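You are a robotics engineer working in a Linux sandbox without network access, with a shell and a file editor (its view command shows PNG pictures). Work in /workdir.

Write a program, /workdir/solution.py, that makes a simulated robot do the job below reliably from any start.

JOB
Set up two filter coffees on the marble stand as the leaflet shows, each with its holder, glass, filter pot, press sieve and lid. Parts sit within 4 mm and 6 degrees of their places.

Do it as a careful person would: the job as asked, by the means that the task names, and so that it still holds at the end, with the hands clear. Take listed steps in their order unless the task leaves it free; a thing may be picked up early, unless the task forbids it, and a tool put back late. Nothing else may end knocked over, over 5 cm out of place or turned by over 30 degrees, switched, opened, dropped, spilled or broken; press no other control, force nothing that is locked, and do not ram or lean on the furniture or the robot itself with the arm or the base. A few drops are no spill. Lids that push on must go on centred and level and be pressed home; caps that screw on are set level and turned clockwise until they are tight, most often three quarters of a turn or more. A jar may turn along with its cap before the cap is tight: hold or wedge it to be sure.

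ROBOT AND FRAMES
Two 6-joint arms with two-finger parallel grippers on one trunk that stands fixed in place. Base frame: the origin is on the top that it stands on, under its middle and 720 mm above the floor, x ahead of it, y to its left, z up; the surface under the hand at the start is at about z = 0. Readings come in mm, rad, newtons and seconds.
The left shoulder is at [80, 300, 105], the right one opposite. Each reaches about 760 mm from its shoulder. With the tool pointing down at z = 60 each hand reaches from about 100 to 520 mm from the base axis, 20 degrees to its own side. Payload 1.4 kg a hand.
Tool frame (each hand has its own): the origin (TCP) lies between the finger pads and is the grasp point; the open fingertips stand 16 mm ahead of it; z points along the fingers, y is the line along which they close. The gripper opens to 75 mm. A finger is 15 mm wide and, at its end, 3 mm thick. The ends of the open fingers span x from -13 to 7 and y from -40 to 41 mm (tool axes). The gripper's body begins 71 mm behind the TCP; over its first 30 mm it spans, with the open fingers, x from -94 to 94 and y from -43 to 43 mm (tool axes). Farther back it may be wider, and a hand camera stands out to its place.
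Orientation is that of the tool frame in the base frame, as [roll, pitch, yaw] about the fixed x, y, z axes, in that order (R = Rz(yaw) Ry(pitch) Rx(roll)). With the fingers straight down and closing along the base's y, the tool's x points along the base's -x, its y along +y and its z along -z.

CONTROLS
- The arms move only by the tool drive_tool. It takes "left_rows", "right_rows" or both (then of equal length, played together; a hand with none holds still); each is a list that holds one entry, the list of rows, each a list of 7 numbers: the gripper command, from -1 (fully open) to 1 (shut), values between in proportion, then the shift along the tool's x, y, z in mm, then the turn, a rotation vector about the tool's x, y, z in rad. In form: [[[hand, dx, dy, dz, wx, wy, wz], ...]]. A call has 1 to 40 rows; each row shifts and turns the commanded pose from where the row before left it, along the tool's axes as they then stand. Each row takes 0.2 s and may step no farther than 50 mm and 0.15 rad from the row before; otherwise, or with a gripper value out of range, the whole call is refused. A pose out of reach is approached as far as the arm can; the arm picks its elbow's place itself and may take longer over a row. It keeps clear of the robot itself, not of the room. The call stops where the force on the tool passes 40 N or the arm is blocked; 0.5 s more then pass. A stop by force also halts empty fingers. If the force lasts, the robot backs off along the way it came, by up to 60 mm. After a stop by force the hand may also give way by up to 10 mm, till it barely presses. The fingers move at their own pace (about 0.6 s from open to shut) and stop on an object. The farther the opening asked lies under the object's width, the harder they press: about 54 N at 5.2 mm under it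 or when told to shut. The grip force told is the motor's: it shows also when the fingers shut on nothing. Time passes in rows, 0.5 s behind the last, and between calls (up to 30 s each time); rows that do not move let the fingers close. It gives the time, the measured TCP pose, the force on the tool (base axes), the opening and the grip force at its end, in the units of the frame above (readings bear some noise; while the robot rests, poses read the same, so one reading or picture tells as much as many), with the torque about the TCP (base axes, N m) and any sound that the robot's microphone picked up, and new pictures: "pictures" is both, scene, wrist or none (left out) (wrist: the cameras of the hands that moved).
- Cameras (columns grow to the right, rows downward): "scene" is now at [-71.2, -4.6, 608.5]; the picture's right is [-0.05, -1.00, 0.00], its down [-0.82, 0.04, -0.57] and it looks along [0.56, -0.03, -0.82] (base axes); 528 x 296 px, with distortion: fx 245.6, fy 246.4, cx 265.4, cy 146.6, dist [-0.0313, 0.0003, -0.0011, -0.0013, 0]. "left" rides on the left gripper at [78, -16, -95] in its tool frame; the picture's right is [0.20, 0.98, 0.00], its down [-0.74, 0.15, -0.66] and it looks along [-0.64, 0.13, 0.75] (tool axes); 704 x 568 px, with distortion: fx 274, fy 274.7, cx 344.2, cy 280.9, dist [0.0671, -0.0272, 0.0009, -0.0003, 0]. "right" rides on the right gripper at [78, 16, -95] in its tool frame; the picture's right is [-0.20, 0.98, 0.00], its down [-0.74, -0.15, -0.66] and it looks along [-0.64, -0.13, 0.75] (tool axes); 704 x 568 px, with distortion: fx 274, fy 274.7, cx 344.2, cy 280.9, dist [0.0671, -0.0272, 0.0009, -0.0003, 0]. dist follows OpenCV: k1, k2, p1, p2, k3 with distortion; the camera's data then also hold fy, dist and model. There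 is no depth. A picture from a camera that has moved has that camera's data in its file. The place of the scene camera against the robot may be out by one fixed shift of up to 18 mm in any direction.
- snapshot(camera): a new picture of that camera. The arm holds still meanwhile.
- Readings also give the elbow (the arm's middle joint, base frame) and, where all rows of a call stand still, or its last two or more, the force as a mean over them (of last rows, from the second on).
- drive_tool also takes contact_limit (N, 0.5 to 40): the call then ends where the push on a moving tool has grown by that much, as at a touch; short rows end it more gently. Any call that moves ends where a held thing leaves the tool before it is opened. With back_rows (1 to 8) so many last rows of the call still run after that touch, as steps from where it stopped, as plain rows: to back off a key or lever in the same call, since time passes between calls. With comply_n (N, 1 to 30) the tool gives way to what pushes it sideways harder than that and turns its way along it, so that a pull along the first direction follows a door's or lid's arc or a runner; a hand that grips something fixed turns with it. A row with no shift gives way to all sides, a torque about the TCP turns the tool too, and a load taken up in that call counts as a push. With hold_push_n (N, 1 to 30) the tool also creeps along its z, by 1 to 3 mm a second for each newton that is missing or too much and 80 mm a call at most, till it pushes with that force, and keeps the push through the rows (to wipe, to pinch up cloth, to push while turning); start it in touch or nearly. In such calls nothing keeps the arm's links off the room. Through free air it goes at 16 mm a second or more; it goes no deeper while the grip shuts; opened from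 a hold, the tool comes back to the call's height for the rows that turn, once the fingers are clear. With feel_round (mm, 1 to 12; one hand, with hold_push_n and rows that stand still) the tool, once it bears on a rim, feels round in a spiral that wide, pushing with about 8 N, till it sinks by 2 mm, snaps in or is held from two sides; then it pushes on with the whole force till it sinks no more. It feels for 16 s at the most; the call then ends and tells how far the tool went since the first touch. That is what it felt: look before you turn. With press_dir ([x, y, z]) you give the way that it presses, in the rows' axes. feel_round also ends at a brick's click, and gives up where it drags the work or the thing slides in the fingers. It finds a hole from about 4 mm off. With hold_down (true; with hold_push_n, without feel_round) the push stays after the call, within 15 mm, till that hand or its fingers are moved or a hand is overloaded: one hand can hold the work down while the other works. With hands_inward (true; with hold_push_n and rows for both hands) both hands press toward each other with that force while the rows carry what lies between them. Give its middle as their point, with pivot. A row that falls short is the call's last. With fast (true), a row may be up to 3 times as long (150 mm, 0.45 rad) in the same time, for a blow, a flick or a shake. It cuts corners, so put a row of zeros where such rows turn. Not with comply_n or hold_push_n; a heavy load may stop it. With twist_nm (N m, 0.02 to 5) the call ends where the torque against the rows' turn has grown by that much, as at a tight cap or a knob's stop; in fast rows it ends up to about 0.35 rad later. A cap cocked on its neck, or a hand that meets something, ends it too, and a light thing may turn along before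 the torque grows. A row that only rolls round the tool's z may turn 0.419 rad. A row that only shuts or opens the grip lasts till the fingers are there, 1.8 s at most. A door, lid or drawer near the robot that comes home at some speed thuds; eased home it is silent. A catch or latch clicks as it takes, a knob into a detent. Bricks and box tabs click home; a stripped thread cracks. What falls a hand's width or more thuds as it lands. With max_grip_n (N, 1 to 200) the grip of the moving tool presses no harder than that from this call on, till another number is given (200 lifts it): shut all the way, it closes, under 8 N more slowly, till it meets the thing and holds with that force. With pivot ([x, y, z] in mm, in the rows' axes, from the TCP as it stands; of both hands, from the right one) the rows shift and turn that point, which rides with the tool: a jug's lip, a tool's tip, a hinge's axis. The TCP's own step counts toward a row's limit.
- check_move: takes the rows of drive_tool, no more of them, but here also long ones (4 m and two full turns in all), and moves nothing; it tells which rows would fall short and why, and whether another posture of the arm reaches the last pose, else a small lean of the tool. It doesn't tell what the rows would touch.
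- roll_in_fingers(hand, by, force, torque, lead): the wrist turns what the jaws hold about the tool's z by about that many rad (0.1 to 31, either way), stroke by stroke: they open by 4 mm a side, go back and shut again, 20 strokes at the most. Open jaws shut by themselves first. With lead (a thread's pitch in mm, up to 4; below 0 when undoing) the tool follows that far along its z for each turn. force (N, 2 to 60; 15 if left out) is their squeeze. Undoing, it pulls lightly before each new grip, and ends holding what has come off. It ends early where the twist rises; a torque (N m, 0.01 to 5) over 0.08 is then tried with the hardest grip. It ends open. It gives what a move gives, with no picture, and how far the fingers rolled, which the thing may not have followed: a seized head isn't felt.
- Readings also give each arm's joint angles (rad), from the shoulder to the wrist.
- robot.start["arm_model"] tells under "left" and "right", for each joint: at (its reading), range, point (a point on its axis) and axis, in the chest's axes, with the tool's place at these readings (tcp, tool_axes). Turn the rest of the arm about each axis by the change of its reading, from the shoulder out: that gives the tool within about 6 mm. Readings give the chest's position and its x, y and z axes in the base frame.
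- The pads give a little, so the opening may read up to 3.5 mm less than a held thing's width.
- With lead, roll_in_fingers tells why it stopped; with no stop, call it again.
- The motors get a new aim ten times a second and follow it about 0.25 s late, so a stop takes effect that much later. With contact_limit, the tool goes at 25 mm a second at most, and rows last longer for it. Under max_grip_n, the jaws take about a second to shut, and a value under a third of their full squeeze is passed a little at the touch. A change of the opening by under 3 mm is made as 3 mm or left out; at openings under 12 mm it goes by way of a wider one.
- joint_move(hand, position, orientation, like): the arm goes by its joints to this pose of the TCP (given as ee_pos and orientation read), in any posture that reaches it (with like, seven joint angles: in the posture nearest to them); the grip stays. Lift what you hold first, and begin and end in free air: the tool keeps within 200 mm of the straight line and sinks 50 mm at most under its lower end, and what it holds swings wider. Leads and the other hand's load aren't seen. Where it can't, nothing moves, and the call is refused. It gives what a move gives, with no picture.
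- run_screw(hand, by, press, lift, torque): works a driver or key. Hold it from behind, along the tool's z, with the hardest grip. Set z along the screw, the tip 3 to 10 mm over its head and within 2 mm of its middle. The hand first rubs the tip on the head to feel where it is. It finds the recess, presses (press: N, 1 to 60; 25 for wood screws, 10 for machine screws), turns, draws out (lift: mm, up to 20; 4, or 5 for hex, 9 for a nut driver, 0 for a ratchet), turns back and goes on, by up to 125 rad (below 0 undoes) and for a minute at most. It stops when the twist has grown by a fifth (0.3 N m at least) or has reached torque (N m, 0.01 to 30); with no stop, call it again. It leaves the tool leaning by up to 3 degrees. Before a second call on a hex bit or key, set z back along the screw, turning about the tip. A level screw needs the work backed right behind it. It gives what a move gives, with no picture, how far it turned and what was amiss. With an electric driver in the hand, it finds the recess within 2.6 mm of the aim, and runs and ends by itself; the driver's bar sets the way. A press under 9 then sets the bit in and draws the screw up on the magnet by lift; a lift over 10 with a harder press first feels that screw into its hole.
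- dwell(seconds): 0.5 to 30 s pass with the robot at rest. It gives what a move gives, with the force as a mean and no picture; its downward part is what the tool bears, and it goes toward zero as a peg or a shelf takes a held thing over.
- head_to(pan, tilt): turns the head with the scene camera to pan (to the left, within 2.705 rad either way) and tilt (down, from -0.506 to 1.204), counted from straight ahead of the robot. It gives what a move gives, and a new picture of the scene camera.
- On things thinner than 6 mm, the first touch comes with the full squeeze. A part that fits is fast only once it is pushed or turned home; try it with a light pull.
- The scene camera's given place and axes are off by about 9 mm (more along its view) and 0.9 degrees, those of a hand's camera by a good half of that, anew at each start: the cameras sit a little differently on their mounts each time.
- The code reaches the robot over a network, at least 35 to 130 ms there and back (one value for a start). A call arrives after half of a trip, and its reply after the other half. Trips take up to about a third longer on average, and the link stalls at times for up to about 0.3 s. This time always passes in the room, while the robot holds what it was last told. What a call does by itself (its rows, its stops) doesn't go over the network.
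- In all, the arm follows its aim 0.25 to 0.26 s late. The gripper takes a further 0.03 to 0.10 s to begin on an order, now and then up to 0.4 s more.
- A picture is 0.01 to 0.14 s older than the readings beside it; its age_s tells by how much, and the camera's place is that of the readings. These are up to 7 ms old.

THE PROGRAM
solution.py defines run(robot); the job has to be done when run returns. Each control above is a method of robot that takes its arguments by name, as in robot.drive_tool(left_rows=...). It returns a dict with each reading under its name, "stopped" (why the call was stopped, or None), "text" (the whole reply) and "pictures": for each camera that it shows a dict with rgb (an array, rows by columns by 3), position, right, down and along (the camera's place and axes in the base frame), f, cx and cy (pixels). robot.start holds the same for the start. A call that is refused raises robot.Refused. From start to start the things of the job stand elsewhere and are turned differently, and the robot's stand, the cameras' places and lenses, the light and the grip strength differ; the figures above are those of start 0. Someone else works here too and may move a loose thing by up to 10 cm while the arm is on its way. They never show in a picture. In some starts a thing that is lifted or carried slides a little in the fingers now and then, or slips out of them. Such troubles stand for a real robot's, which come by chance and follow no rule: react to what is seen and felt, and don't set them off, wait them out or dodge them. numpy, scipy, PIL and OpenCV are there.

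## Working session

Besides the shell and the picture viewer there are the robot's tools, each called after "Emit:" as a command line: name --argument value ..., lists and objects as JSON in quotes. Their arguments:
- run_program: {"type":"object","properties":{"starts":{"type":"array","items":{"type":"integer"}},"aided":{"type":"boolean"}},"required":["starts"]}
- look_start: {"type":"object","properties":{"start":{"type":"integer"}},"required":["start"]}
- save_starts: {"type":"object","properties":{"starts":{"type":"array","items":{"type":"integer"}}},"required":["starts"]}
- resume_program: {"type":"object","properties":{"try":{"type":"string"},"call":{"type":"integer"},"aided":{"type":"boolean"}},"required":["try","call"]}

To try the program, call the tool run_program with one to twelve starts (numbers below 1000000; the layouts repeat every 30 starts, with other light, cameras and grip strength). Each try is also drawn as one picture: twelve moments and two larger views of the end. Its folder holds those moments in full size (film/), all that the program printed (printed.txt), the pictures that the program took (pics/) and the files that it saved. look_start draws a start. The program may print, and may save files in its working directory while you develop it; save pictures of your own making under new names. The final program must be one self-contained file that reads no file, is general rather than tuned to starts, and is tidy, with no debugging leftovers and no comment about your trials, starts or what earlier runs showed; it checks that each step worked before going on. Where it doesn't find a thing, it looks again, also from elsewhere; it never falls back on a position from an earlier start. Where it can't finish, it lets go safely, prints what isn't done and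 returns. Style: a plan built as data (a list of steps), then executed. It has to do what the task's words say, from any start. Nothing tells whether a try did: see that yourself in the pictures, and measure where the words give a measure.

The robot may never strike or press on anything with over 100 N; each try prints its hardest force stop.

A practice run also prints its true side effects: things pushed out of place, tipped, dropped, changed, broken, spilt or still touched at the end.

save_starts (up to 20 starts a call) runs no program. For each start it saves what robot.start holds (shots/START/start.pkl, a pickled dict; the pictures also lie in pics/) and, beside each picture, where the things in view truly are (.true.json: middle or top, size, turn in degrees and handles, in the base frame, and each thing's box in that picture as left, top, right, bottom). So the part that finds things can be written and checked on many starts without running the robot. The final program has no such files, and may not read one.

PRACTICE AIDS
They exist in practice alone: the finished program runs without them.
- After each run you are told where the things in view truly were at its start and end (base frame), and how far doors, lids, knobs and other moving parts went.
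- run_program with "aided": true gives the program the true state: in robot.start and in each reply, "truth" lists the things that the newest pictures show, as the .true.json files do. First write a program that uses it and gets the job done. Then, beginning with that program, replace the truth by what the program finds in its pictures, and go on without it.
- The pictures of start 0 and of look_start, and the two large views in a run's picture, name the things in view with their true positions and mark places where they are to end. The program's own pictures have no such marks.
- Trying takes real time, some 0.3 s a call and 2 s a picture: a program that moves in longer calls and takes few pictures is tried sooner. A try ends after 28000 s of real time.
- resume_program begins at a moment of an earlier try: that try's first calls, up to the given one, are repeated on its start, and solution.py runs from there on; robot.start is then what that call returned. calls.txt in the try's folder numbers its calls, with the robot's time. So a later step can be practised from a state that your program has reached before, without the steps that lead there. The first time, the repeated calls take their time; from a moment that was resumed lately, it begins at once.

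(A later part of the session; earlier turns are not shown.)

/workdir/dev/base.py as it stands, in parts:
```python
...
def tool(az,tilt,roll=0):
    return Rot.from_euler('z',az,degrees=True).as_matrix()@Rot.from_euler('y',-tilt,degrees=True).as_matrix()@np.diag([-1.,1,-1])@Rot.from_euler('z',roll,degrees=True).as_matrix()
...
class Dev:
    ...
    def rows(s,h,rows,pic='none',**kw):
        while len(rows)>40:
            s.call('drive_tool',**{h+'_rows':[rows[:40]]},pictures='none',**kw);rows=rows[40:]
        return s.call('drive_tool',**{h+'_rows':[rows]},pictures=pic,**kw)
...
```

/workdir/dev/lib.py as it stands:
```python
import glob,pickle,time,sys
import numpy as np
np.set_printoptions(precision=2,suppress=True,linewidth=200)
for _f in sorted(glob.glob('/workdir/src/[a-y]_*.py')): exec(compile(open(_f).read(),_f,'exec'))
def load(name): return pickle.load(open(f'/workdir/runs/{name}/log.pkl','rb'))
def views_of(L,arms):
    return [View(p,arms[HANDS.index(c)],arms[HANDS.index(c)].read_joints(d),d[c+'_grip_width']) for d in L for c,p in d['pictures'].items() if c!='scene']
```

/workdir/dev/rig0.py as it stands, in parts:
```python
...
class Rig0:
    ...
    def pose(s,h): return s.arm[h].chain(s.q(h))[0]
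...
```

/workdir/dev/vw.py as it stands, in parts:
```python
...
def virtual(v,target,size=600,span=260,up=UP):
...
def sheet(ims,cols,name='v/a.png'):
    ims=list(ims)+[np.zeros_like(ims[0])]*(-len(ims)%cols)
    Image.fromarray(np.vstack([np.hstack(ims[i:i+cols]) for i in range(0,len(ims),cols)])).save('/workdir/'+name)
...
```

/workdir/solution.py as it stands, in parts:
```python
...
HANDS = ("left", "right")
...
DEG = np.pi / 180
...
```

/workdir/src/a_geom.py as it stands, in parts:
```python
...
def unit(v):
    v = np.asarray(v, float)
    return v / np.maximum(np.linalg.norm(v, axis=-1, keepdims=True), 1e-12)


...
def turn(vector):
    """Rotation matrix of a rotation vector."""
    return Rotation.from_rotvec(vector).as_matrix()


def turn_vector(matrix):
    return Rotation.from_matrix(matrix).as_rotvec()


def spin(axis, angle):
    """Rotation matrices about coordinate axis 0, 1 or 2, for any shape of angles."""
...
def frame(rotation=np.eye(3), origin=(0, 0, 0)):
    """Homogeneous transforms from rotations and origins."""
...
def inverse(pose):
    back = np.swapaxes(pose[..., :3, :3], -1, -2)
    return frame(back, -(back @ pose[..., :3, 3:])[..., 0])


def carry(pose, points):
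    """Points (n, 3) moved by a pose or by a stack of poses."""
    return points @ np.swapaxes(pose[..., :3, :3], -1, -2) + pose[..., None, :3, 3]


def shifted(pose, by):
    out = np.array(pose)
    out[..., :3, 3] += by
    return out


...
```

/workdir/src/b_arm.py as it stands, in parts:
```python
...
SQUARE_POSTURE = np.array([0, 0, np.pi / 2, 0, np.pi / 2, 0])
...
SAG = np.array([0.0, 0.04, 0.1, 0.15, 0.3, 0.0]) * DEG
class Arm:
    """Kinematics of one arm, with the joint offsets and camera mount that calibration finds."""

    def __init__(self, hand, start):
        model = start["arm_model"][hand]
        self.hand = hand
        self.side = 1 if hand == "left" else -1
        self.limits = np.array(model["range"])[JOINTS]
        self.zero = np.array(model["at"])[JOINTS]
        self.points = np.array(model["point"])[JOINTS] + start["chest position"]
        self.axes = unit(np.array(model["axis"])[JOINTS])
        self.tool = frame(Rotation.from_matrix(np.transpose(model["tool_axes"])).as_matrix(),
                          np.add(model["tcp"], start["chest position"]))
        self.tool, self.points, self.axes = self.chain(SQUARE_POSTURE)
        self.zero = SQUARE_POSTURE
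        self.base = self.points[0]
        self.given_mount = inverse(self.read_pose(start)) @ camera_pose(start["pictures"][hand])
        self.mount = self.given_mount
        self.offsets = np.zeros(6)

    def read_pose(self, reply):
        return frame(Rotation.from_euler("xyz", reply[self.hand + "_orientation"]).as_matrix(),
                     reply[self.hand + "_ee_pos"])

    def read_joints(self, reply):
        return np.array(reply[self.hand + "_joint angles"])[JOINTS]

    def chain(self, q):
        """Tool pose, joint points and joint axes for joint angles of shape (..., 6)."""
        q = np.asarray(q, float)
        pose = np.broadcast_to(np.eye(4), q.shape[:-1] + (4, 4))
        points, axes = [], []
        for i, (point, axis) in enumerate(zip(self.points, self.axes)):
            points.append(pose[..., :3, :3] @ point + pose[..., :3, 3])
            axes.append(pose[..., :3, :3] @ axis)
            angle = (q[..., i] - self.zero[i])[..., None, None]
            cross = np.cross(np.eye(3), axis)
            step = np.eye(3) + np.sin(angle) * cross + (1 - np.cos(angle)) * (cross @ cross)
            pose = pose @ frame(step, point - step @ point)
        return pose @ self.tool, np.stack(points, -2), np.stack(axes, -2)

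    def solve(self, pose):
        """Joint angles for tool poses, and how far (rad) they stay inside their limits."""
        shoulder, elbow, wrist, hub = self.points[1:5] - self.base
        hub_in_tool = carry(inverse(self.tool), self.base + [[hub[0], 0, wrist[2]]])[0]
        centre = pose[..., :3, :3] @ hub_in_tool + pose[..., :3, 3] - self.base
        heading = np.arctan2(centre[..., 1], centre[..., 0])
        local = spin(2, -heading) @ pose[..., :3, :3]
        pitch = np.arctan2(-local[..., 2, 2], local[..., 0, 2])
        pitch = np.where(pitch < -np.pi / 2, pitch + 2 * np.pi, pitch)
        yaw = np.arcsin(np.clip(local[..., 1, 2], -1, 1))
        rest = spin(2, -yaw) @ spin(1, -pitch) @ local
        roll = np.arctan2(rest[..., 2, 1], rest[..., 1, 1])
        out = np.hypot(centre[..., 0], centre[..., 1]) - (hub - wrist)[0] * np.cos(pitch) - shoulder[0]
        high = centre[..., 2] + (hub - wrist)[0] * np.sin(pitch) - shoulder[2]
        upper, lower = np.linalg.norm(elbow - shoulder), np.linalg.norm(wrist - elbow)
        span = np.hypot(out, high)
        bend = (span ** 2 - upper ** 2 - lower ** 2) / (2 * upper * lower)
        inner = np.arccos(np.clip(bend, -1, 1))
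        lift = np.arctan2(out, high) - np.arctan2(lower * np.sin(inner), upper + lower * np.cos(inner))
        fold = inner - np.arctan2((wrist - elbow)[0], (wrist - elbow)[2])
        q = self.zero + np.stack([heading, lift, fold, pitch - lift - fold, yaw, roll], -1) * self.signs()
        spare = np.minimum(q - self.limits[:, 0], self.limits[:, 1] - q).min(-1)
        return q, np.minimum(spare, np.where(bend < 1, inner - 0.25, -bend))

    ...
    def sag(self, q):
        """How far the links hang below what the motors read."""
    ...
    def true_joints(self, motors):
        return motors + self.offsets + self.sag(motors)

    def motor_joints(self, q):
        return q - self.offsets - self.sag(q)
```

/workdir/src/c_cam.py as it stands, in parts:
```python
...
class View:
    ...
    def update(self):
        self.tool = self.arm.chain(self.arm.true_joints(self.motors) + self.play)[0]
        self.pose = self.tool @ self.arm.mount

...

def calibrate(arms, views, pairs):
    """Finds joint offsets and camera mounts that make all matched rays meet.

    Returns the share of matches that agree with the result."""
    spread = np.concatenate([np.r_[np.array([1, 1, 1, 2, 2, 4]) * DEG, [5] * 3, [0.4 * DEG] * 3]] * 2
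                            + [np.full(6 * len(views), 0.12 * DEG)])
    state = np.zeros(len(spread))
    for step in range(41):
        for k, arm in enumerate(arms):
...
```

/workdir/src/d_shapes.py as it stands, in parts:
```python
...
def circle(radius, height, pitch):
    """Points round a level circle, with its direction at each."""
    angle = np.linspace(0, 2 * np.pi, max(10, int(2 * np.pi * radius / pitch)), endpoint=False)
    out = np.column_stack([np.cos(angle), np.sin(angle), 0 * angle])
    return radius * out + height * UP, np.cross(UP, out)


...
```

View /workdir/start0/pics/000_scene.png

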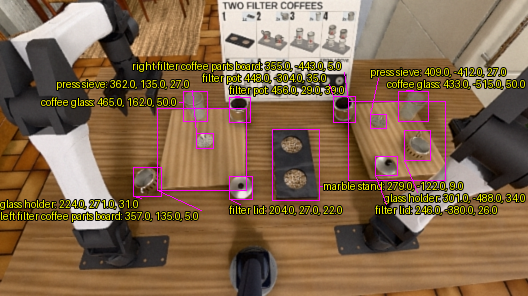

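```bash
cd /workdir && cat > dev/fitk2.py <<'EOF'
exec(open('/workdir/dev/vw.py').read())
from scipy.optimize import least_squares
for name in ('005_start2','005_start7'):
  L=load(name);A=pickle.load(open(f'runs/{name}/abs.pkl','rb'))
  for h in HANDS:
    arm=Arm(h,L[0]);V=[v for v in A if v['h']==h and v['sd'][:3].max()<0.5]
    Q=np.array([v['q'] for v in V]);dq=np.array([v['dq'] for v in V]);C=np.array([v['pose'] for v in V])
    tau=arm.sag(Q)/np.where(SAG>0,SAG,1)
    P0=arm.points.copy();T0=arm.tool.copy()
    def model(x,mode):
        q=Q+x[:6]*DEG
        if 'c' in mode: q=q+x[12:18]*tau*DEG
        if 'S' in mode: q=q+arm.sag(Q)
        if 'd' in mode: q=q+x[18:24]*np.sign(dq)*DEG
        if 'g' in mode: q=q+x[30:36]*(Q-Q.mean(0))*0.01
        if 's' in mode: q=q+(x[30:36]*np.sin(Q)+x[42:48]*np.cos(Q))*DEG
        arm.points=P0.copy();arm.tool=T0.copy()
        if 'l' in mode:
            for j,k in ((2,36),(3,37),(4,38)):
                d=unit(P0[j]-P0[j-1])*x[k];arm.points[j:]+=d;arm.tool[:3,3]+=d
        T=arm.chain(q)[0]@frame(turn(x[9:12]*DEG)@arm.given_mount[:3,:3],arm.given_mount[:3,3]+x[6:9])
        if 'B' in mode: T=frame(np.eye(3),x[24:27]+arm.base)@frame(turn(np.r_[x[27:29],0]*DEG))@frame(np.eye(3),-arm.base)@T
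        if 'b' in mode: T=shifted(T,x[24:27])
        return T
    def res(x,mode,raw=False):
        T=model(x,mode);e=np.c_[T[:,:3,3]-C[:,:3,3],turn_vector(T[:,:3,:3]@C[:,:3,:3].transpose(0,2,1))/DEG]
        if raw: return e
        return np.r_[(e*[2,2,2,8,8,8]).ravel(),x/np.r_[[3]*6,[10]*3,[1]*3,[.5]*6,[.5]*6,[10]*3,[2]*3,[2]*6,[5]*6,[2]*6]]
    print(name,h,len(V))
    for mode in ('S','c','cd','cdb','cdB','cdl','cdg','cds','cdBlg'):
        s=least_squares(res,np.zeros(48),args=(mode,),loss='soft_l1');x=s.x;r=res(x,mode,True)
        print(f'{mode:6}',np.sqrt((r**2).mean(0)),'off',x[:6],'mnt',x[6:12],*[(k,x[a:b]) for k,a,b in (('c',12,18),('d',18,24),('b',24,27),('B',24,29),('g',30,36),('l',36,39)) if k in mode and (k in 'bBgl' or mode=='cd')])
EOF
python dev/fitk2.py 2>&1 | sed 's/array//g'
```

```text
005_start2 left 34
S      [0.65 0.95 1.17 0.5  0.16 0.16] off [ 0.52 -0.09 -0.77  0.02  0.96 -2.  ] mnt [ 0.01  3.09 10.1   0.05 -0.38  0.12]
c      [0.64 0.91 1.05 0.48 0.17 0.16] off [ 0.51  0.03 -2.01  0.21  0.93 -2.  ] mnt [-0.02  3.09  9.96  0.02 -0.43  0.12]
cd     [0.62 0.92 1.04 0.48 0.16 0.13] off [ 0.48  0.13 -1.93  0.19  0.93 -2.01] mnt [-0.    3.    9.77  0.02 -0.42  0.13] ('c', ([ 0.  ,  0.01,  0.31, -0.11, -0.08,  0.  ])) ('d', ([-0.05,  0.07,  0.03, -0.01, -0.  , -0.07]))
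cdb    [0.65 0.51 1.05 0.46 0.14 0.14] off [ 0.23  0.14 -1.1  -0.45  0.85 -2.23] mnt [ 0.06  3.12 10.3   0.04 -0.43  0.14] ('b', ([-1.13, -1.24,  2.8 ]))
cdB    [0.36 0.39 0.34 0.11 0.07 0.12] off [ 0.23  0.68  0.14 -0.4   0.49 -2.07] mnt [ 0.39  3.36 10.73  0.   -0.41  0.12] ('B', ([ 1.74, -0.58,  2.73,  0.01, -1.11]))
cdl    [0.53 0.96 1.05 0.47 0.16 0.14] off [ 0.48 -0.24 -1.69  0.26  0.92 -2.02] mnt [ 0.18  3.01  9.6   0.01 -0.46  0.13] ('l', ([0.69, 0.33, 1.55]))
cdg    [0.59 0.8  1.02 0.47 0.16 0.14] off [ 0.48  0.03 -2.04  0.27  0.93 -2.02] mnt [-0.02  2.94 10.06  0.01 -0.45  0.13] ('g', ([ 0.44, -0.37, -0.12, -0.06, -0.23, -0.01]))
cds    [0.57 0.75 1.   0.47 0.17 0.15] off [ 0.7   0.45 -2.25  1.13  2.38 -2.07] mnt [ 0.05  2.99 10.03  0.02 -0.44  0.13]
cdBlg  [0.32 0.38 0.34 0.11 0.07 0.12] off [ 0.22  0.8  -0.28 -0.22  0.5  -2.07] mnt [ 0.38  3.37 10.77 -0.   -0.45  0.12] ('B', ([ 1.99, -0.74,  2.12,  0.01, -1.08])) ('g', ([ 0.24,  0.46, -0.06, -0.05, -0.35, -0.06])) ('l', ([ 0.38, -0.09,  0.35]))
005_start2 right 25
S      [0.75 1.2  0.88 0.27 0.14 0.19] off [ 1.19 -0.19 -0.5  -0.46  2.5   2.21] mnt [ 1.84 -3.92 -2.71 -0.09 -0.3   0.29]
c      [0.66 1.23 0.7  0.28 0.14 0.19] off [ 1.17 -0.3   1.15 -0.6   2.5   2.2 ] mnt [ 1.8  -3.81 -2.83 -0.12 -0.3   0.29]
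cd     [0.68 1.18 0.72 0.31 0.12 0.16] off [ 1.13 -0.29  0.88 -0.42  2.46  2.16] mnt [ 2.03 -3.71 -2.88 -0.08 -0.3   0.29] ('c', ([-0.  ,  0.06, -0.15,  0.05,  0.39, -0.  ])) ('d', ([-0.03, -0.07, -0.05, -0.09, -0.  , -0.09]))
cdb    [0.46 0.35 0.68 0.26 0.09 0.14] off [ 0.64  0.11 -0.06 -0.71  2.26  1.76] mnt [ 1.69 -4.3  -0.55 -0.08 -0.32  0.27] ('b', ([-4.18,  0.73,  2.74]))
cdB    [0.38 0.29 0.29 0.1  0.09 0.1 ] off [ 0.59  0.52 -0.14 -0.59  1.91  1.9 ] mnt [ 1.58 -4.41 -0.55 -0.21 -0.19  0.28] ('B', ([-1.69,  0.17,  1.8 ,  0.02, -0.88]))
cdl    [0.61 1.15 0.72 0.29 0.13 0.16] off [ 1.12 -0.35 -1.36  0.19  2.47  2.15] mnt [ 1.93 -3.59 -4.28 -0.08 -0.31  0.28] ('l', ([-0.31, -2.07,  3.95]))
cdg    [0.66 1.   0.71 0.3  0.12 0.14] off [ 1.09 -1.38  2.34 -0.51  2.45  2.14] mnt [ 1.75 -3.6  -3.29 -0.09 -0.32  0.28] ('g', ([ 0.6 , -3.3 , -0.02, -0.17, -0.07,  0.14]))
cds    [0.57 1.04 0.68 0.29 0.1  0.15] off [ 0.44 -2.29  2.04 -0.98  3.22  2.24] mnt [ 1.63 -3.64 -3.64 -0.08 -0.34  0.29]
cdBlg  [0.36 0.29 0.25 0.1  0.08 0.09] off [ 0.58  0.46  0.34 -0.58  1.91  1.89] mnt [ 1.5  -4.41 -0.46 -0.22 -0.23  0.28] ('B', ([-1.64,  0.29,  3.02,  0.02, -0.88])) ('g', ([ 0.08,  0.7 ,  0.54,  0.18, -0.59,  0.06])) ('l', ([-1.65,  0.32, -0.25]))
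005_start7 left 33
S      [2.7  3.07 2.04 0.32 0.17 0.17] off [-0.48 -1.6   1.25 -1.74 -1.22  5.03] mnt [  1.96  -1.16 -11.38   0.25  -0.07  -0.28]
c      [2.7  3.1  1.6  0.29 0.21 0.17] off [-0.48 -1.86  3.7  -2.11 -1.2   5.04] mnt [  1.8   -1.24 -11.65   0.27  -0.12  -0.27]
cd     [2.71 2.94 1.58 0.28 0.24 0.2 ] off [-0.51 -1.93  3.5  -2.02 -1.2   4.99] mnt [  1.86  -1.18 -11.37   0.27  -0.11  -0.28] ('c', ([ 0.  ,  0.11, -0.3 ,  0.63, -0.34,  0.  ])) ('d', ([ 0.06, -0.08, -0.06,  0.02, -0.01, -0.05]))
cdb    [0.59 0.52 1.27 0.34 0.14 0.15] off [-0.12 -0.35 -2.59 -0.77 -1.07  5.38] mnt [ 1.62 -1.46 -7.65  0.26 -0.09 -0.27] ('b', ([-6.93,  5.86, -1.29]))
cdB    [0.41 0.47 0.39 0.1  0.07 0.1 ] off [-0.15 -0.12 -0.33 -1.02 -1.49  5.55] mnt [ 1.8  -1.2  -7.64  0.2  -0.05 -0.28] ('B', ([-4.44,  7.06, -0.83,  0.28, -0.77]))
cdl    [2.26 2.94 1.29 0.32 0.15 0.19] off [-0.48 -1.07 -3.16 -0.84 -1.2   5.03] mnt [  0.97  -1.66 -14.03   0.28  -0.08  -0.26] ('l', ([-2.4 , -6.95,  4.54]))
cdg    [1.82 2.21 1.34 0.28 0.26 0.29] off [-0.53 -4.93  6.73 -2.53 -1.2   5.01] mnt [  1.5   -1.4  -13.23   0.26  -0.05  -0.27] ('g', ([ 1.33, -8.79, -1.06, -0.15,  1.08, -0.28]))
cds    [1.65 2.33 1.27 0.28 0.23 0.27] off [-0.02 -7.83  7.98 -4.62 -2.12  5.01] mnt [  1.32  -1.6  -13.78   0.31  -0.09  -0.26]
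cdBlg  [0.36 0.49 0.39 0.1  0.07 0.09] off [-0.17 -0.27 -0.24 -0.91 -1.49  5.54] mnt [ 1.84 -1.21 -7.9   0.19 -0.07 -0.28] ('B', ([-4.24,  6.94, -0.73,  0.29, -0.75])) ('g', ([ 0.26,  0.14,  0.21,  0.04, -0.15, -0.01])) ('l', ([-0.25, -0.17,  0.73]))
005_start7 right 28
S      [0.74 0.92 0.9  0.2  0.1  0.15] off [ 0.48  0.06 -0.91  0.69  1.77 -0.03] mnt [ 0.08  3.6   2.34  0.25 -0.45 -0.08]
c      [0.73 0.94 0.58 0.2  0.1  0.15] off [ 0.49  0.24 -2.16  0.85  1.78 -0.02] mnt [ 0.06  3.56  2.26  0.26 -0.44 -0.07]
cd     [0.62 0.84 0.58 0.2  0.1  0.11] off [ 0.45  0.2  -2.16  0.84  1.75 -0.07] mnt [ 0.1   3.66  2.16  0.28 -0.44 -0.08] ('c', ([-0.  ,  0.02,  0.32, -0.05,  0.31,  0.  ])) ('d', ([-0.12, -0.02,  0.02,  0.02, -0.01, -0.  ]))
cdb    [0.4  0.47 0.44 0.2  0.1  0.1 ] off [ 0.47 -0.2  -0.78  0.72  1.79 -0.06] mnt [ 0.7   3.26  0.97  0.25 -0.46 -0.07] ('b', ([ 2.07,  1.76, -0.5 ]))
cdB    [0.28 0.4  0.25 0.08 0.07 0.08] off [ 0.42  0.08 -0.6   0.81  1.55  0.01] mnt [ 0.79  3.2   0.88  0.19 -0.37 -0.06] ('B', ([ 3.83,  1.54, -1.13,  0.03, -0.61]))
cdl    [0.44 0.87 0.46 0.19 0.1  0.11] off [ 0.46 -0.28 -0.45  0.59  1.78 -0.07] mnt [ 0.56  3.57  2.23  0.25 -0.49 -0.08] ('l', ([0.7 , 2.16, 0.24]))
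cdg    [0.52 0.74 0.58 0.19 0.11 0.13] off [ 0.47  0.22 -1.82  0.72  1.73 -0.06] mnt [ 0.28  3.53  2.11  0.3  -0.46 -0.08] ('g', ([-0.29,  0.18,  0.41,  0.38, -0.29, -0.14]))
cds    [0.45 0.79 0.58 0.19 0.12 0.12] off [-0.15  0.78 -2.28  0.15  2.11 -0.07] mnt [ 0.19  3.43  2.09  0.31 -0.48 -0.08]
cdBlg  [0.27 0.4  0.24 0.08 0.07 0.07] off [ 0.42 -0.05 -0.06  0.94  1.54  0.02] mnt [ 0.81  3.18  0.86  0.2  -0.39 -0.06] ('B', ([ 3.96,  1.54, -1.5 ,  0.02, -0.6 ])) ('g', ([ 0.05, -0.23,  0.33, -0.18, -0.3 , -0.04])) ('l', ([-0.21,  0.08, -0.16]))
```

```bash
cd /workdir && cp -r src /tmp/src_old && python - <<'EOF'
import re
s=open('src/b_arm.py').read()
s=s.replace('''    """Kinematics of one arm, with the joint offsets and camera mount that calibration finds."""''','''    """Kinematics of one arm, with the footing, joint offsets and camera mount that calibration finds."""''')
s=s.replace('''        self.tool, self.points, self.axes = self.chain(SQUARE_POSTURE)
''','''        self.footing = np.eye(4)
        self.tool, self.points, self.axes = self.chain(SQUARE_POSTURE)
''')
s=s.replace('''        pose = np.broadcast_to(np.eye(4), q.shape[:-1] + (4, 4))
''','''        pose = np.broadcast_to(self.footing, q.shape[:-1] + (4, 4))
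''')
s=s.replace('''        shoulder, elbow, wrist, hub = self.points[1:5] - self.base
''','''        pose = inverse(self.footing) @ pose
        shoulder, elbow, wrist, hub = self.points[1:5] - self.base
''')
s=s.replace('''    def motor_joints(self, q):
        return q - self.offsets - self.sag(q)
''','''    def command(self, q):
        """The tool pose that the robot has to be told to reach these true joint angles."""
        return inverse(self.footing) @ self.chain(q - self.offsets - self.sag(q))[0]

    def adjust(self, errors):
        """Takes joint offsets, shift and turn of the camera, shift and tilt of the footing."""
        self.offsets = errors[:6].copy()
        self.mount = frame(turn(errors[9:12]) @ self.given_mount[:3, :3], self.given_mount[:3, 3] + errors[6:9])
        self.footing = frame(turn([*errors[15:17], 0]), self.base + errors[12:15]) @ frame(origin=-self.base)

    def camera_slopes(self, q):
        """How the camera shifts and turns with each of the values that adjust takes."""
        tool, points, axes = self.chain(q)
        eye = (tool @ self.mount)[:3, 3]
        slopes = np.zeros((6, 17))
        slopes[:, :6] = np.vstack([np.cross(axes, eye - points).T, axes.T])
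        slopes[:3, 6:9] = slopes[3:, 9:12] = tool[:3, :3]
        slopes[:3, 12:15] = np.eye(3)
        slopes[:, 15:] = np.vstack([np.cross(np.eye(3), eye - points[0]).T, np.eye(3)])[:, :2]
        return slopes
''')
open('src/b_arm.py','w').write(s)
s=open('src/c_cam.py').read()
i=s.index('def calibrate')
s=s[:i]+'''def match_terms(a, b, rays_a, rays_b, tolerance):
    """Normal equations for shifts and turns of two cameras that make their matched rays meet."""
    u, v = rays_a @ a.pose[:3, :3].T, rays_b @ b.pose[:3, :3].T
    line = b.pose[:3, 3] - a.pose[:3, 3]
    t, plane = unit(line), np.cross(u, v)
    scale = a.focal[0] / np.sqrt(2.02 - (u @ t) ** 2 - (v @ t) ** 2)
    miss = plane @ t * scale
    sideways = (plane - np.outer(plane @ t, t)) / np.linalg.norm(line)
    slope = scale[:, None] * np.hstack([-sideways, np.cross(u, np.cross(v, t)),
                                        sideways, np.cross(v, np.cross(t, u))])
    weight = 0.5 / tolerance ** 2 / (1 + (miss / tolerance) ** 2) ** 2
    return slope.T @ (slope * weight[:, None]), -slope.T @ (weight * miss)


ARM_SPREAD = np.r_[np.array([1, 1, 1, 2, 2, 4]) * DEG, [6] * 3, [0.4 * DEG] * 3, 4, 4, 2, 0.25 * DEG, 0.3 * DEG]
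ARM_USUAL = np.r_[np.zeros(16), -0.8 * DEG]


def calibrate(arms, views, pairs):
    """Finds the errors of the arms that make all matched rays meet."""
    size = len(ARM_SPREAD)
    spread = np.r_[ARM_SPREAD, ARM_SPREAD, np.full(6 * len(views), 0.1 * DEG)]
    state = np.zeros(len(spread))
    for step in range(41):
        for k, arm in enumerate(arms):
            arm.adjust(ARM_USUAL + state[size * k:size * (k + 1)])
        slopes = np.zeros((len(views), 6, len(state)))
        for i, view in enumerate(views):
            own = slice(2 * size + 6 * i, 2 * size + 6 * i + 6)
            view.play = state[own].copy()
            view.update()
            k = size * arms.index(view.arm)
            slopes[i, :, k:k + size] = view.arm.camera_slopes(view.arm.true_joints(view.motors))
            slopes[i, :, own] = slopes[i, :, k:k + 6] * (step > 15)
        normal, pull = np.zeros((6 * len(views),) * 2), np.zeros(6 * len(views))
        for a, b, rays_a, rays_b in pairs:
            terms = match_terms(views[a], views[b], rays_a, rays_b, max(0.4, 15 * 0.85 ** step))
            index = np.r_[6 * a:6 * a + 6, 6 * b:6 * b + 6]
            normal[np.ix_(index, index)] += terms[0]
            pull[index] += terms[1]
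        flat = slopes.reshape(-1, len(state))
        state += np.linalg.solve(flat.T @ normal @ flat + np.diag(spread ** -2),
                                 flat.T @ pull - state / spread ** 2)
    return state
'''
open('src/c_cam.py','w').write(s)
EOF
cat > dev/t8.py <<'EOF'
exec(open('/workdir/dev/vw.py').read())
TR={'005_start2':[[0.23,0.68,0.14,-0.4,0.49,-2.07,0.39,3.36,10.73,0,-0.41,0.12,1.74,-0.58,2.73,0.01,-1.11],[0.59,0.52,-0.14,-0.59,1.91,1.9,1.58,-4.41,-0.55,-0.21,-0.19,0.28,-1.69,0.17,1.8,0.02,-0.88]]}
SC=np.r_[[DEG]*6,1,1,1,[DEG]*3,1,1,1,DEG,DEG]
rng=np.random.default_rng(0)
for name in ('005_start2','005_start7'):
    L=load(name);arms=[Arm(h,L[0]) for h in HANDS];V=views_of(L,arms)[2:];P=pickle.load(open(f'runs/{name}/pairs.pkl','rb'));A=pickle.load(open(f'runs/{name}/abs.pkl','rb'))
    good=[i for i,a in enumerate(A) if a['sd'][:3].max()<0.5]
    for n in (36,12,12,12,12,9,9,9):
        sel=sorted(list(rng.permutation(36)[:n])+list(36+rng.permutation(36)[:n]));m={s:i for i,s in enumerate(sel)}
        t=time.time();st=calibrate(arms,[V[i] for i in sel],[(m[a],m[b],x,y) for a,b,x,y in P if a in m and b in m]);t=time.time()-t
        for v in V: v.play=np.zeros(6);v.update()
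        pts=np.array([[0,0,0],[0,0,150.]])
        X=np.vstack([carry(V[i].pose,pts) for i in good]);Y=np.vstack([carry(A[i]['pose'],pts) for i in good])
        R,_=Rotation.align_vectors(Y-Y.mean(0),X-X.mean(0));E=R.apply(X-X.mean(0))-(Y-Y.mean(0))
        print(name,n,round(t,1),'gauge',R.as_rotvec()/DEG,Y.mean(0)-X.mean(0),'rms',np.sqrt((E**2).mean(0)),'mounts',st[6:9],st[23:26])
EOF
python dev/t8.py
```

```text
005_start2 36 22.1 gauge [ 0.06 -0.13 -0.11] [-0.33 -0.76  2.82] rms [0.43 0.58 0.36] mounts [ 0.2   3.23 11.21] [ 1.26 -5.01 -0.75]
005_start2 12 3.0 gauge [ 0.03 -0.12 -0.1 ] [-0.55 -0.63  2.91] rms [0.48 0.68 0.39] mounts [ 0.05  3.34 11.64] [ 1.06 -5.08 -1.43]
005_start2 12 3.7 gauge [ 0.09 -0.18 -0.19] [-0.67 -0.92  3.66] rms [0.47 0.65 0.42] mounts [-0.21  3.19 10.73] [ 1.2  -4.97 -0.78]
005_start2 12 2.8 gauge [ 0.02 -0.13 -0.12] [ 0.37 -0.58  1.67] rms [0.44 0.59 0.43] mounts [0.18 3.39 9.37] [ 1.54 -5.12 -1.11]
005_start2 12 3.3 gauge [ 0.02 -0.2  -0.06] [-0.02 -0.63  2.65] rms [0.43 0.67 0.42] mounts [ 0.17  3.2  11.23] [ 1.15 -4.9  -1.19]
005_start2 9 2.5 gauge [-0.03 -0.21 -0.15] [ 0.17 -0.99  2.06] rms [0.6  0.57 0.47] mounts [ 0.91  3.77 10.43] [ 1.25 -5.15 -1.04]
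005_start2 9 1.7 gauge [-0.06 -0.12 -0.09] [-0.06 -1.05  3.13] rms [0.51 0.69 0.48] mounts [ 0.03  3.1  11.02] [ 1.02 -4.18 -0.15]
005_start2 9 2.0 gauge [ 0.02 -0.03 -0.13] [-0.38 -1.06  1.35] rms [0.62 0.9  0.46] mounts [-1.44  3.13  9.29] [ 1.11 -4.8  -0.35]
005_start7 36 21.7 gauge [0.1  0.13 0.61] [-0.23  6.53 -1.47] rms [0.47 0.64 0.35] mounts [ 1.66 -0.53 -7.25] [0.74 3.37 0.99]
005_start7 12 2.8 gauge [0.13 0.09 0.6 ] [ 0.48  6.41 -1.82] rms [0.46 1.01 0.41] mounts [ 1.75 -0.42 -7.78] [1.03 3.54 0.28]
005_start7 12 3.0 gauge [0.13 0.14 0.64] [-0.34  6.69 -0.56] rms [0.53 0.65 0.37] mounts [ 1.64 -0.84 -6.3 ] [0.82 3.39 1.49]
005_start7 12 3.6 gauge [0.11 0.1  0.61] [-0.49  6.51 -0.58] rms [0.48 0.76 0.34] mounts [ 1.78 -0.49 -7.73] [0.7  3.29 0.93]
005_start7 12 3.0 gauge [0.13 0.07 0.65] [-0.25  6.86 -0.68] rms [0.55 0.76 0.42] mounts [ 1.66 -0.59 -6.64] [0.31 3.29 0.91]
005_start7 9 1.9 gauge [0.18 0.15 0.6 ] [ 0.1   7.07 -3.29] rms [0.61 1.14 0.42] mounts [ 1.42 -0.38 -7.5 ] [-0.28  2.06 -0.65]
005_start7 9 2.2 gauge [0.04 0.09 0.66] [-0.37  6.24 -1.03] rms [0.54 0.74 0.48] mounts [ 1.81 -0.55 -7.48] [0.05 3.7  2.05]
005_start7 9 2.3 gauge [0.08 0.49 0.32] [2.9  4.95 1.46] rms [1.96 5.8  2.25] mounts [-2.74 -1.86 -8.63] [ 0.68  3.46 -0.41]
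```

```bash
cd /workdir && cat > dev/t9.py <<'EOF'
exec(open('/workdir/dev/vw.py').read())
for name in ('007_start2','005_start7','005_start2'):
  L=load(name)
  for h in HANDS:
    arm=Arm(h,L[0]);aim=arm.read_pose(L[0]);rows=[]
    for p,d in zip(L,L[1:]):
        if 'call' not in d: continue
        c=d['call'];kw=c[1]
        if c[0]!='drive_tool' or h+'_rows' not in kw: continue
        traj=[aim]
        for r in kw[h+'_rows'][0]: traj.append(traj[-1]@frame(turn(r[4:]),r[1:4]))
        aim=traj[-1]
        if d['stopped']: aim=arm.read_pose(d);continue
        Q=arm.solve(np.array(traj))[0];mv=[i for i in range(1,len(Q)) if np.abs(Q[i]-Q[i-1]).max()>1e-5]
        if not mv: continue
        dq=Q[mv[-1]]-Q[max(mv[-1]-2,0)]
        qr=arm.solve(arm.read_pose(d))[0]
        rows.append(np.r_[(Q[-1]-qr)/DEG,dq/DEG,arm.sag(qr)/np.where(SAG>0,SAG,1),d[h+'_gripper_force']>3,(qr-arm.read_joints(d))/DEG])
    R=np.array(rows);print(name,h,len(R),'reading vs joints',R[:,19:].mean(0),R[:,19:].std(0))
    for j in range(6):
        m=(np.abs(R[:,6+j])>1.0)&(np.abs(R[:,j])<3)
        A=np.c_[np.sign(R[m,6+j]),R[m,12+j],np.ones(m.sum()),R[m,18]*R[m,12+j]]
        if j in(0,5): A[:,1]=0;A[:,3]=0
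        x=np.linalg.lstsq(A,R[m,j],rcond=1e-6)[0];print('  ',j,m.sum(),x,'res',(A@x-R[m,j]).std().round(2),'tau',R[m,12+j].mean().round(1),R[m,12+j].std().round(1))
EOF
python dev/t9.py
```

```text
007_start2 left 70 reading vs joints [-0.03  0.   -0.02  0.02 -0.02 -0.02] [0.05 0.06 0.06 0.07 0.06 0.06]
   0 36 [0.09 0.   0.12 0.  ] res 0.24 tau 0.0 0.0
   1 47 [ 0.21  0.    0.12 -0.02] res 0.24 tau 4.8 2.1
   2 69 [ 0.21 -0.06  0.05 -0.01] res 0.37 tau 5.5 0.5
   3 62 [ 0.06 -0.14  0.11 -0.28] res 0.33 tau 0.6 0.5
   4 25 [ 0.1  -0.25  0.06 -1.45] res 0.18 tau 0.1 0.1
   5 28 [0.14 0.   0.14 0.  ] res 0.25 tau 0.0 0.0
007_start2 right 39 reading vs joints [ 0.02  0.03 -0.04  0.01  0.01  0.01] [0.05 0.06 0.07 0.07 0.07 0.06]
   0 20 [ 0.16  0.   -0.07  0.  ] res 0.22 tau 0.0 0.0
   1 34 [ 0.08  0.07 -0.16 -0.08] res 0.23 tau 3.9 1.6
   2 39 [ 0.19  0.1  -0.58 -0.03] res 0.34 tau 5.8 0.3
   3 34 [ 0.15 -0.05 -0.   -0.77] res 0.3 tau 1.0 0.2
   4 25 [ 0.08 -1.51  0.18 -2.67] res 0.23 tau 0.2 0.1
   5 18 [0.22 0.   0.01 0.  ] res 0.14 tau 0.0 0.0
005_start7 left 89 reading vs joints [ 0.01  0.02 -0.04  0.03 -0.01  0.01] [0.05 0.06 0.08 0.06 0.06 0.06]
   0 38 [ 0.09  0.   -0.1   0.  ] res 0.29 tau 0.0 0.0
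   1 37 [ 0.32 -0.06  0.21  0.  ] res 0.5 tau 5.2 2.2
   2 34 [ 0.32 -0.13  0.67  0.  ] res 0.46 tau 5.6 0.3
   3 32 [-0.03 -0.34  0.29  0.  ] res 0.48 tau 0.8 0.3
   4 23 [0.13 0.49 0.02 0.  ] res 0.25 tau 0.0 0.1
   5 37 [0.01 0.   0.35 0.  ] res 0.3 tau 0.0 0.0
005_start7 right 38 reading vs joints [-0.    0.01 -0.03  0.02 -0.    0.01] [0.04 0.06 0.07 0.06 0.06 0.06]
   0 34 [ 0.14  0.   -0.13  0.  ] res 0.25 tau 0.0 0.0
   1 33 [ 0.22 -0.02  0.1   0.  ] res 0.27 tau 4.7 2.2
   2 30 [ 0.27 -0.38  1.98  0.  ] res 0.38 tau 5.6 0.3
   3 36 [0.07 0.1  0.23 0.  ] res 0.27 tau 0.8 0.3
   4 33 [ 0.14  0.14 -0.15  0.  ] res 0.24 tau 0.0 0.1
   5 37 [ 0.2   0.   -0.24  0.  ] res 0.27 tau 0.0 0.0
005_start2 left 89 reading vs joints [-0.03  0.01 -0.01  0.01 -0.03 -0.03] [0.05 0.05 0.08 0.06 0.06 0.04]
   0 38 [0.11 0.   0.09 0.  ] res 0.18 tau 0.0 0.0
   1 37 [ 0.24  0.1  -0.43  0.  ] res 0.34 tau 5.2 2.2
   2 34 [ 0.31  0.4  -2.46  0.  ] res 0.37 tau 5.6 0.3
   3 32 [ 0.26 -0.02  0.29  0.  ] res 0.39 tau 0.8 0.3
   4 25 [0.14 0.01 0.25 0.  ] res 0.2 tau 0.0 0.1
   5 37 [0.17 0.   0.15 0.  ] res 0.19 tau 0.0 0.0
005_start2 right 38 reading vs joints [ 0.01  0.01 -0.03  0.    0.01  0.02] [0.05 0.05 0.06 0.05 0.06 0.06]
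   0 33 [0.24 0.   0.1  0.  ] res 0.24 tau 0.0 0.0
   1 33 [ 0.01  0.04 -0.24  0.  ] res 0.26 tau 4.7 2.2
   2 30 [ 0.14  0.42 -2.32  0.  ] res 0.3 tau 5.6 0.3
   3 35 [ 0.17 -0.16  0.03  0.  ] res 0.27 tau 0.8 0.3
   4 34 [ 0.18 -0.   -0.12  0.  ] res 0.32 tau 0.0 0.1
   5 37 [ 0.1   0.   -0.03  0.  ] res 0.27 tau 0.0 0.0
```

```bash
cd /workdir && sed -e "s/Q=np.array(\[v\['q'\] for v in V\])/Q=np.array([arm.solve(arm.read_pose(L[v['i']]))[0] if sys.argv[1]=='pose' else arm.solve(camera_pose(L[v['i']]['pictures'][h])@inverse(arm.given_mount))[0] if sys.argv[1]=='cam' else v['q'] for v in V])/" -e "s/for mode in (.*):/for mode in ('SB','SdB'):/" -e "s/,'off'.*/,x[18:24])/" dev/fitk2.py > /tmp/f3.py && for m in q pose cam; do echo $m; python /tmp/f3.py $m; done; python - <<'EOF'
exec(open('/workdir/dev/lib.py').read())
L=load('007_start2');d=L[5]
print(d['text']);print({k:v for k,v in list(d['pictures'].values())[0].items() if k!='rgb'} if d['pictures'] else None)
d=L[0];print({k:v for k,v in d['pictures']['left'].items() if k!='rgb'}); print(d['arm_model']['left'])
EOF
```

```text
q
005_start2 left 34
SB     [0.44 0.57 0.36 0.14 0.08 0.15] [ 0. -0. -0. -0. -0.  0.]
SdB    [0.37 0.4  0.36 0.11 0.07 0.13] [-0.11  0.    0.01 -0.02 -0.08 -0.05]
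005_start2 right 25
SB     [0.4  0.28 0.31 0.12 0.1  0.16] [ 0. -0.  0. -0.  0. -0.]
SdB    [0.38 0.28 0.31 0.1  0.1  0.1 ] [-0.08 -0.   -0.01 -0.02 -0.11 -0.07]
005_start7 left 33
SB     [0.48 0.57 0.38 0.11 0.09 0.14] [-0. -0. -0. -0.  0. -0.]
SdB    [0.43 0.47 0.39 0.1  0.08 0.11] [-0.1  -0.    0.   -0.01 -0.05 -0.03]
005_start7 right 28
SB     [0.33 0.45 0.25 0.08 0.09 0.13] [ 0.  0. -0. -0.  0. -0.]
SdB    [0.28 0.4  0.26 0.08 0.08 0.08] [-0.09 -0.01  0.01  0.   -0.06 -0.05]
pose
005_start2 left 34
SB     [0.43 0.56 0.32 0.15 0.07 0.15] [-0. -0. -0. -0. -0.  0.]
SdB    [0.36 0.38 0.31 0.12 0.06 0.12] [-0.11  0.   -0.   -0.03 -0.08 -0.05]
005_start2 right 25
SB     [0.41 0.32 0.3  0.11 0.09 0.17] [ 0. -0. -0.  0.  0. -0.]
SdB    [0.4  0.31 0.33 0.1  0.08 0.09] [-0.08 -0.01  0.   -0.03 -0.09 -0.06]
005_start7 left 33
SB     [0.49 0.57 0.32 0.1  0.07 0.13] [-0.  0. -0.  0. -0.  0.]
SdB    [0.44 0.43 0.3  0.09 0.07 0.1 ] [-0.11 -0.    0.02 -0.   -0.05 -0.03]
005_start7 right 28
SB     [0.35 0.44 0.32 0.09 0.07 0.13] [0. 0. 0. 0. 0. 0.]
SdB    [0.31 0.41 0.32 0.08 0.06 0.07] [-0.09 -0.02 -0.    0.   -0.06 -0.02]
cam
005_start2 left 34
SB     [0.46 0.55 0.37 0.15 0.07 0.15] [-0.  0. -0.  0. -0. -0.]
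SdB    [0.39 0.37 0.34 0.11 0.06 0.11] [-0.12  0.01  0.   -0.03 -0.09 -0.06]
005_start2 right 25
SB     [0.4  0.33 0.3  0.11 0.09 0.16] [ 0.  0. -0. -0. -0.  0.]
SdB    [0.4  0.3  0.32 0.1  0.08 0.09] [-0.09  0.    0.01 -0.02 -0.09 -0.06]
005_start7 left 33
SB     [0.44 0.57 0.27 0.1  0.07 0.12] [ 0. -0. -0. -0. -0.  0.]
SdB    [0.41 0.46 0.27 0.09 0.06 0.09] [-0.1   0.01  0.02  0.   -0.05 -0.03]
005_start7 right 28
SB     [0.33 0.43 0.3  0.08 0.06 0.13] [ 0. -0. -0. -0. -0.  0.]
SdB    [0.29 0.4  0.31 0.07 0.05 0.07] [-0.09 -0.01 -0.    0.01 -0.05 -0.04]
time_s: 9.7
left_ee_pos: [212.8, 357.5, 56.6]
left_orientation: [-3.13, 0.012, -2.201]
left_ft_force: [-0.5, 0.6, 0.5]
left_moment: [0.01, 0.01, -0.02]
left_grip_width: 75.0
left_gripper_force: 0.1
left_joint angles: [-0.485, -0.257, 0.0, 2.32, 1.061, 1.566, 0.456]
left_elbow: [18.9, 278.0, 359.9]
right_ee_pos: [326.8, -300.7, 194.9]
right_orientation: [3.128, 0.442, -3.117]
right_ft_force: [0.5, 1.1, -0.1]
right_moment: [-0.03, 0.01, 0.05]
right_grip_width: 75.0
right_gripper_force: 0.0
right_joint angles: [-0.016, -0.223, 0.0, 1.761, 1.164, 1.539, -0.037]
right_elbow: [21.0, -299.0, 361.9]
left joints allow a turn about the tool's z of: [2.618, -1.571]
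chest position: [0.0, -0.1, 104.9]
chest axes: [[1.0, 0.0, 0.0], [0.0, 1.0, 0.0], [0.0, 0.0, 1.0]]
head pan, tilt: [0.061, 1.038]
{'position': array([178.9, 285.2, 150.5]), 'right': array([-0.91,  0.41, -0.01]), 'down': array([0.3 , 0.69, 0.66]), 'along': array([ 0.28,  0.6 , -0.75]), 'f': 274.0, 'cx': 344.2, 'cy': 280.9, 'fy': 274.7, 'dist': array([ 0.07, -0.03,  0.  , -0.  ,  0.  ]), 'model': 'radial', 'age_s': 0.085}
{'position': array([322.5, 281.2, 211.2]), 'right': array([-0.2 ,  0.98,  0.  ]), 'down': array([0.75, 0.16, 0.64]), 'along': array([ 0.62,  0.13, -0.77]), 'f': 274.0, 'cx': 344.2, 'cy': 280.9, 'fy': 274.7, 'dist': array([ 0.07, -0.03,  0.  , -0.  ,  0.  ]), 'model': 'radial', 'age_s': 0.079}
{'at': [0.00628, 0.45029, 0.0, 1.31755, 1.39696, 1.56783, 0.00768], 'range': [[-2.58309, 3.01942], [-1.53589, 2.05949], [0.0, 0.0], [0.03491, 3.05433], [-1.53589, 1.53589], [0.03491, 3.10669], [-2.05949, 2.05949]], 'point': [[60.0, 300.0, -40.9], [80.0, 299.8, 0.0], [80.0, 299.8, 0.0], [194.9, 299.1, 237.7], [446.9, 297.5, 248.6], [484.7, 297.3, 173.7], [444.4, 297.5, 139.3]], 'axis': [[0.0, 0.0, -1.0], [0.0063, 1.0, 0.0], [0.0, 0.0, 0.0], [0.0063, 1.0, 0.0], [0.0063, 1.0, 0.0], [0.9997, -0.0063, -0.0234], [0.0234, 0.0029, 0.9997]], 'slides': [False, False, False, False, False, False, False], 'tcp': [397.3, 297.0, 9.4], 'tool_axes': [[-0.9997, -0.0013, 0.0234], [-0.0014, 1.0, -0.0028], [-0.0234, -0.0029, -0.9997]]}
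```

```bash
cd /workdir && cat > dev/t10.py <<'EOF'
exec(open('/workdir/dev/vw.py').read())
L=load('005_start2');arms=[Arm(h,L[0]) for h in HANDS];V=views_of(L,arms)[2:];A=pickle.load(open('runs/005_start2/abs.pkl','rb'))
for v,a in zip(V,A): v.pose=a['pose']
o=[o for o in L[0]['truth'] if 'leaf' in o['name']][0];print(o)
c=np.array(o['centre'])
W=sorted(V,key=lambda v:-(unit(c-v.pose[:3,3])@v.pose[:3,2]))
W=[v for v in W if np.linalg.norm(c-v.pose[:3,3])>330][:12:2]
ims=[]
for v in W:
    im,pr=virtual(v,c,500,560)
    B=carry(frame(spin(2,o['yaw']*DEG),c),np.array(list(itertools.product((-.5,.5),repeat=3)))*o['size'])
    for u in pr(B): cv2.circle(im,tuple(np.round(u).astype(int)),3,(255,0,0),-1)
    ims.append(im)
sheet(ims,3)
import json
for s in range(30):
    T=json.load(open(glob.glob(f'shots/{s}/**/*scene*.true.json',recursive=True)[0]))
    T=T if isinstance(T,list) else T.get('things',T)
    print(s,[(o['centre'],o['size'],o['yaw']) for o in T if 'leaf' in o['name']])
EOF
python dev/t10.py
```

```text
{'name': 'filter coffee leaflet', 'centre': [572.0, 20.0, 133.0], 'size': [420.0, 193.0, 265.0], 'yaw': -90.0, 'tilt': 0, 'foot_top_z': [0.0, 265.0]}
0 []
1 [([624.0, 19.0, 133.0], [420.0, 193.0, 265.0], -89.0)]
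2 [([572.0, 20.0, 133.0], [420.0, 193.0, 265.0], -90.0)]
3 [([622.0, -30.0, 133.0], [420.0, 193.0, 265.0], -90.0)]
4 [([622.0, -30.0, 133.0], [420.0, 193.0, 265.0], -90.0)]
5 [([618.0, 92.0, 133.0], [420.0, 193.0, 265.0], -91.0)]
6 [([622.0, -80.0, 133.0], [420.0, 193.0, 265.0], -90.0)]
7 [([622.0, 20.0, 133.0], [420.0, 193.0, 265.0], -90.0)]
8 [([614.0, 25.0, 133.0], [420.0, 193.0, 265.0], -91.0)]
9 []
10 [([611.0, -56.0, 133.0], [420.0, 193.0, 265.0], -90.0)]
11 [([625.0, 55.0, 133.0], [420.0, 193.0, 265.0], -90.0)]
12 [([622.0, 70.0, 133.0], [420.0, 193.0, 265.0], -90.0)]
13 [([573.0, 30.0, 133.0], [420.0, 193.0, 265.0], -91.0)]
14 [([626.0, 37.0, 133.0], [420.0, 193.0, 265.0], -91.0)]
15 [([622.0, 88.0, 133.0], [420.0, 193.0, 265.0], -88.0)]
16 [([622.0, 70.0, 133.0], [420.0, 193.0, 265.0], -90.0)]
17 [([621.0, -64.0, 133.0], [420.0, 193.0, 265.0], -92.0)]
18 [([617.0, -32.0, 133.0], [420.0, 193.0, 265.0], -91.0)]
19 [([624.0, -149.0, 133.0], [420.0, 193.0, 265.0], -91.0)]
20 [([619.0, -1.0, 133.0], [420.0, 193.0, 265.0], -89.0)]
21 [([625.0, -42.0, 133.0], [420.0, 193.0, 265.0], -91.0)]
22 [([622.0, 20.0, 133.0], [420.0, 193.0, 265.0], -90.0)]
23 [([575.0, 68.0, 133.0], [420.0, 193.0, 265.0], -90.0)]
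24 [([622.0, 70.0, 133.0], [420.0, 193.0, 265.0], -90.0)]
25 [([627.0, -12.0, 133.0], [420.0, 193.0, 265.0], -90.0)]
26 []
27 [([622.0, -30.0, 133.0], [420.0, 193.0, 265.0], -90.0)]
28 [([626.0, 12.0, 133.0], [420.0, 193.0, 265.0], -91.0)]
29 [([629.0, 90.0, 133.0], [420.0, 193.0, 265.0], -90.0)]
```

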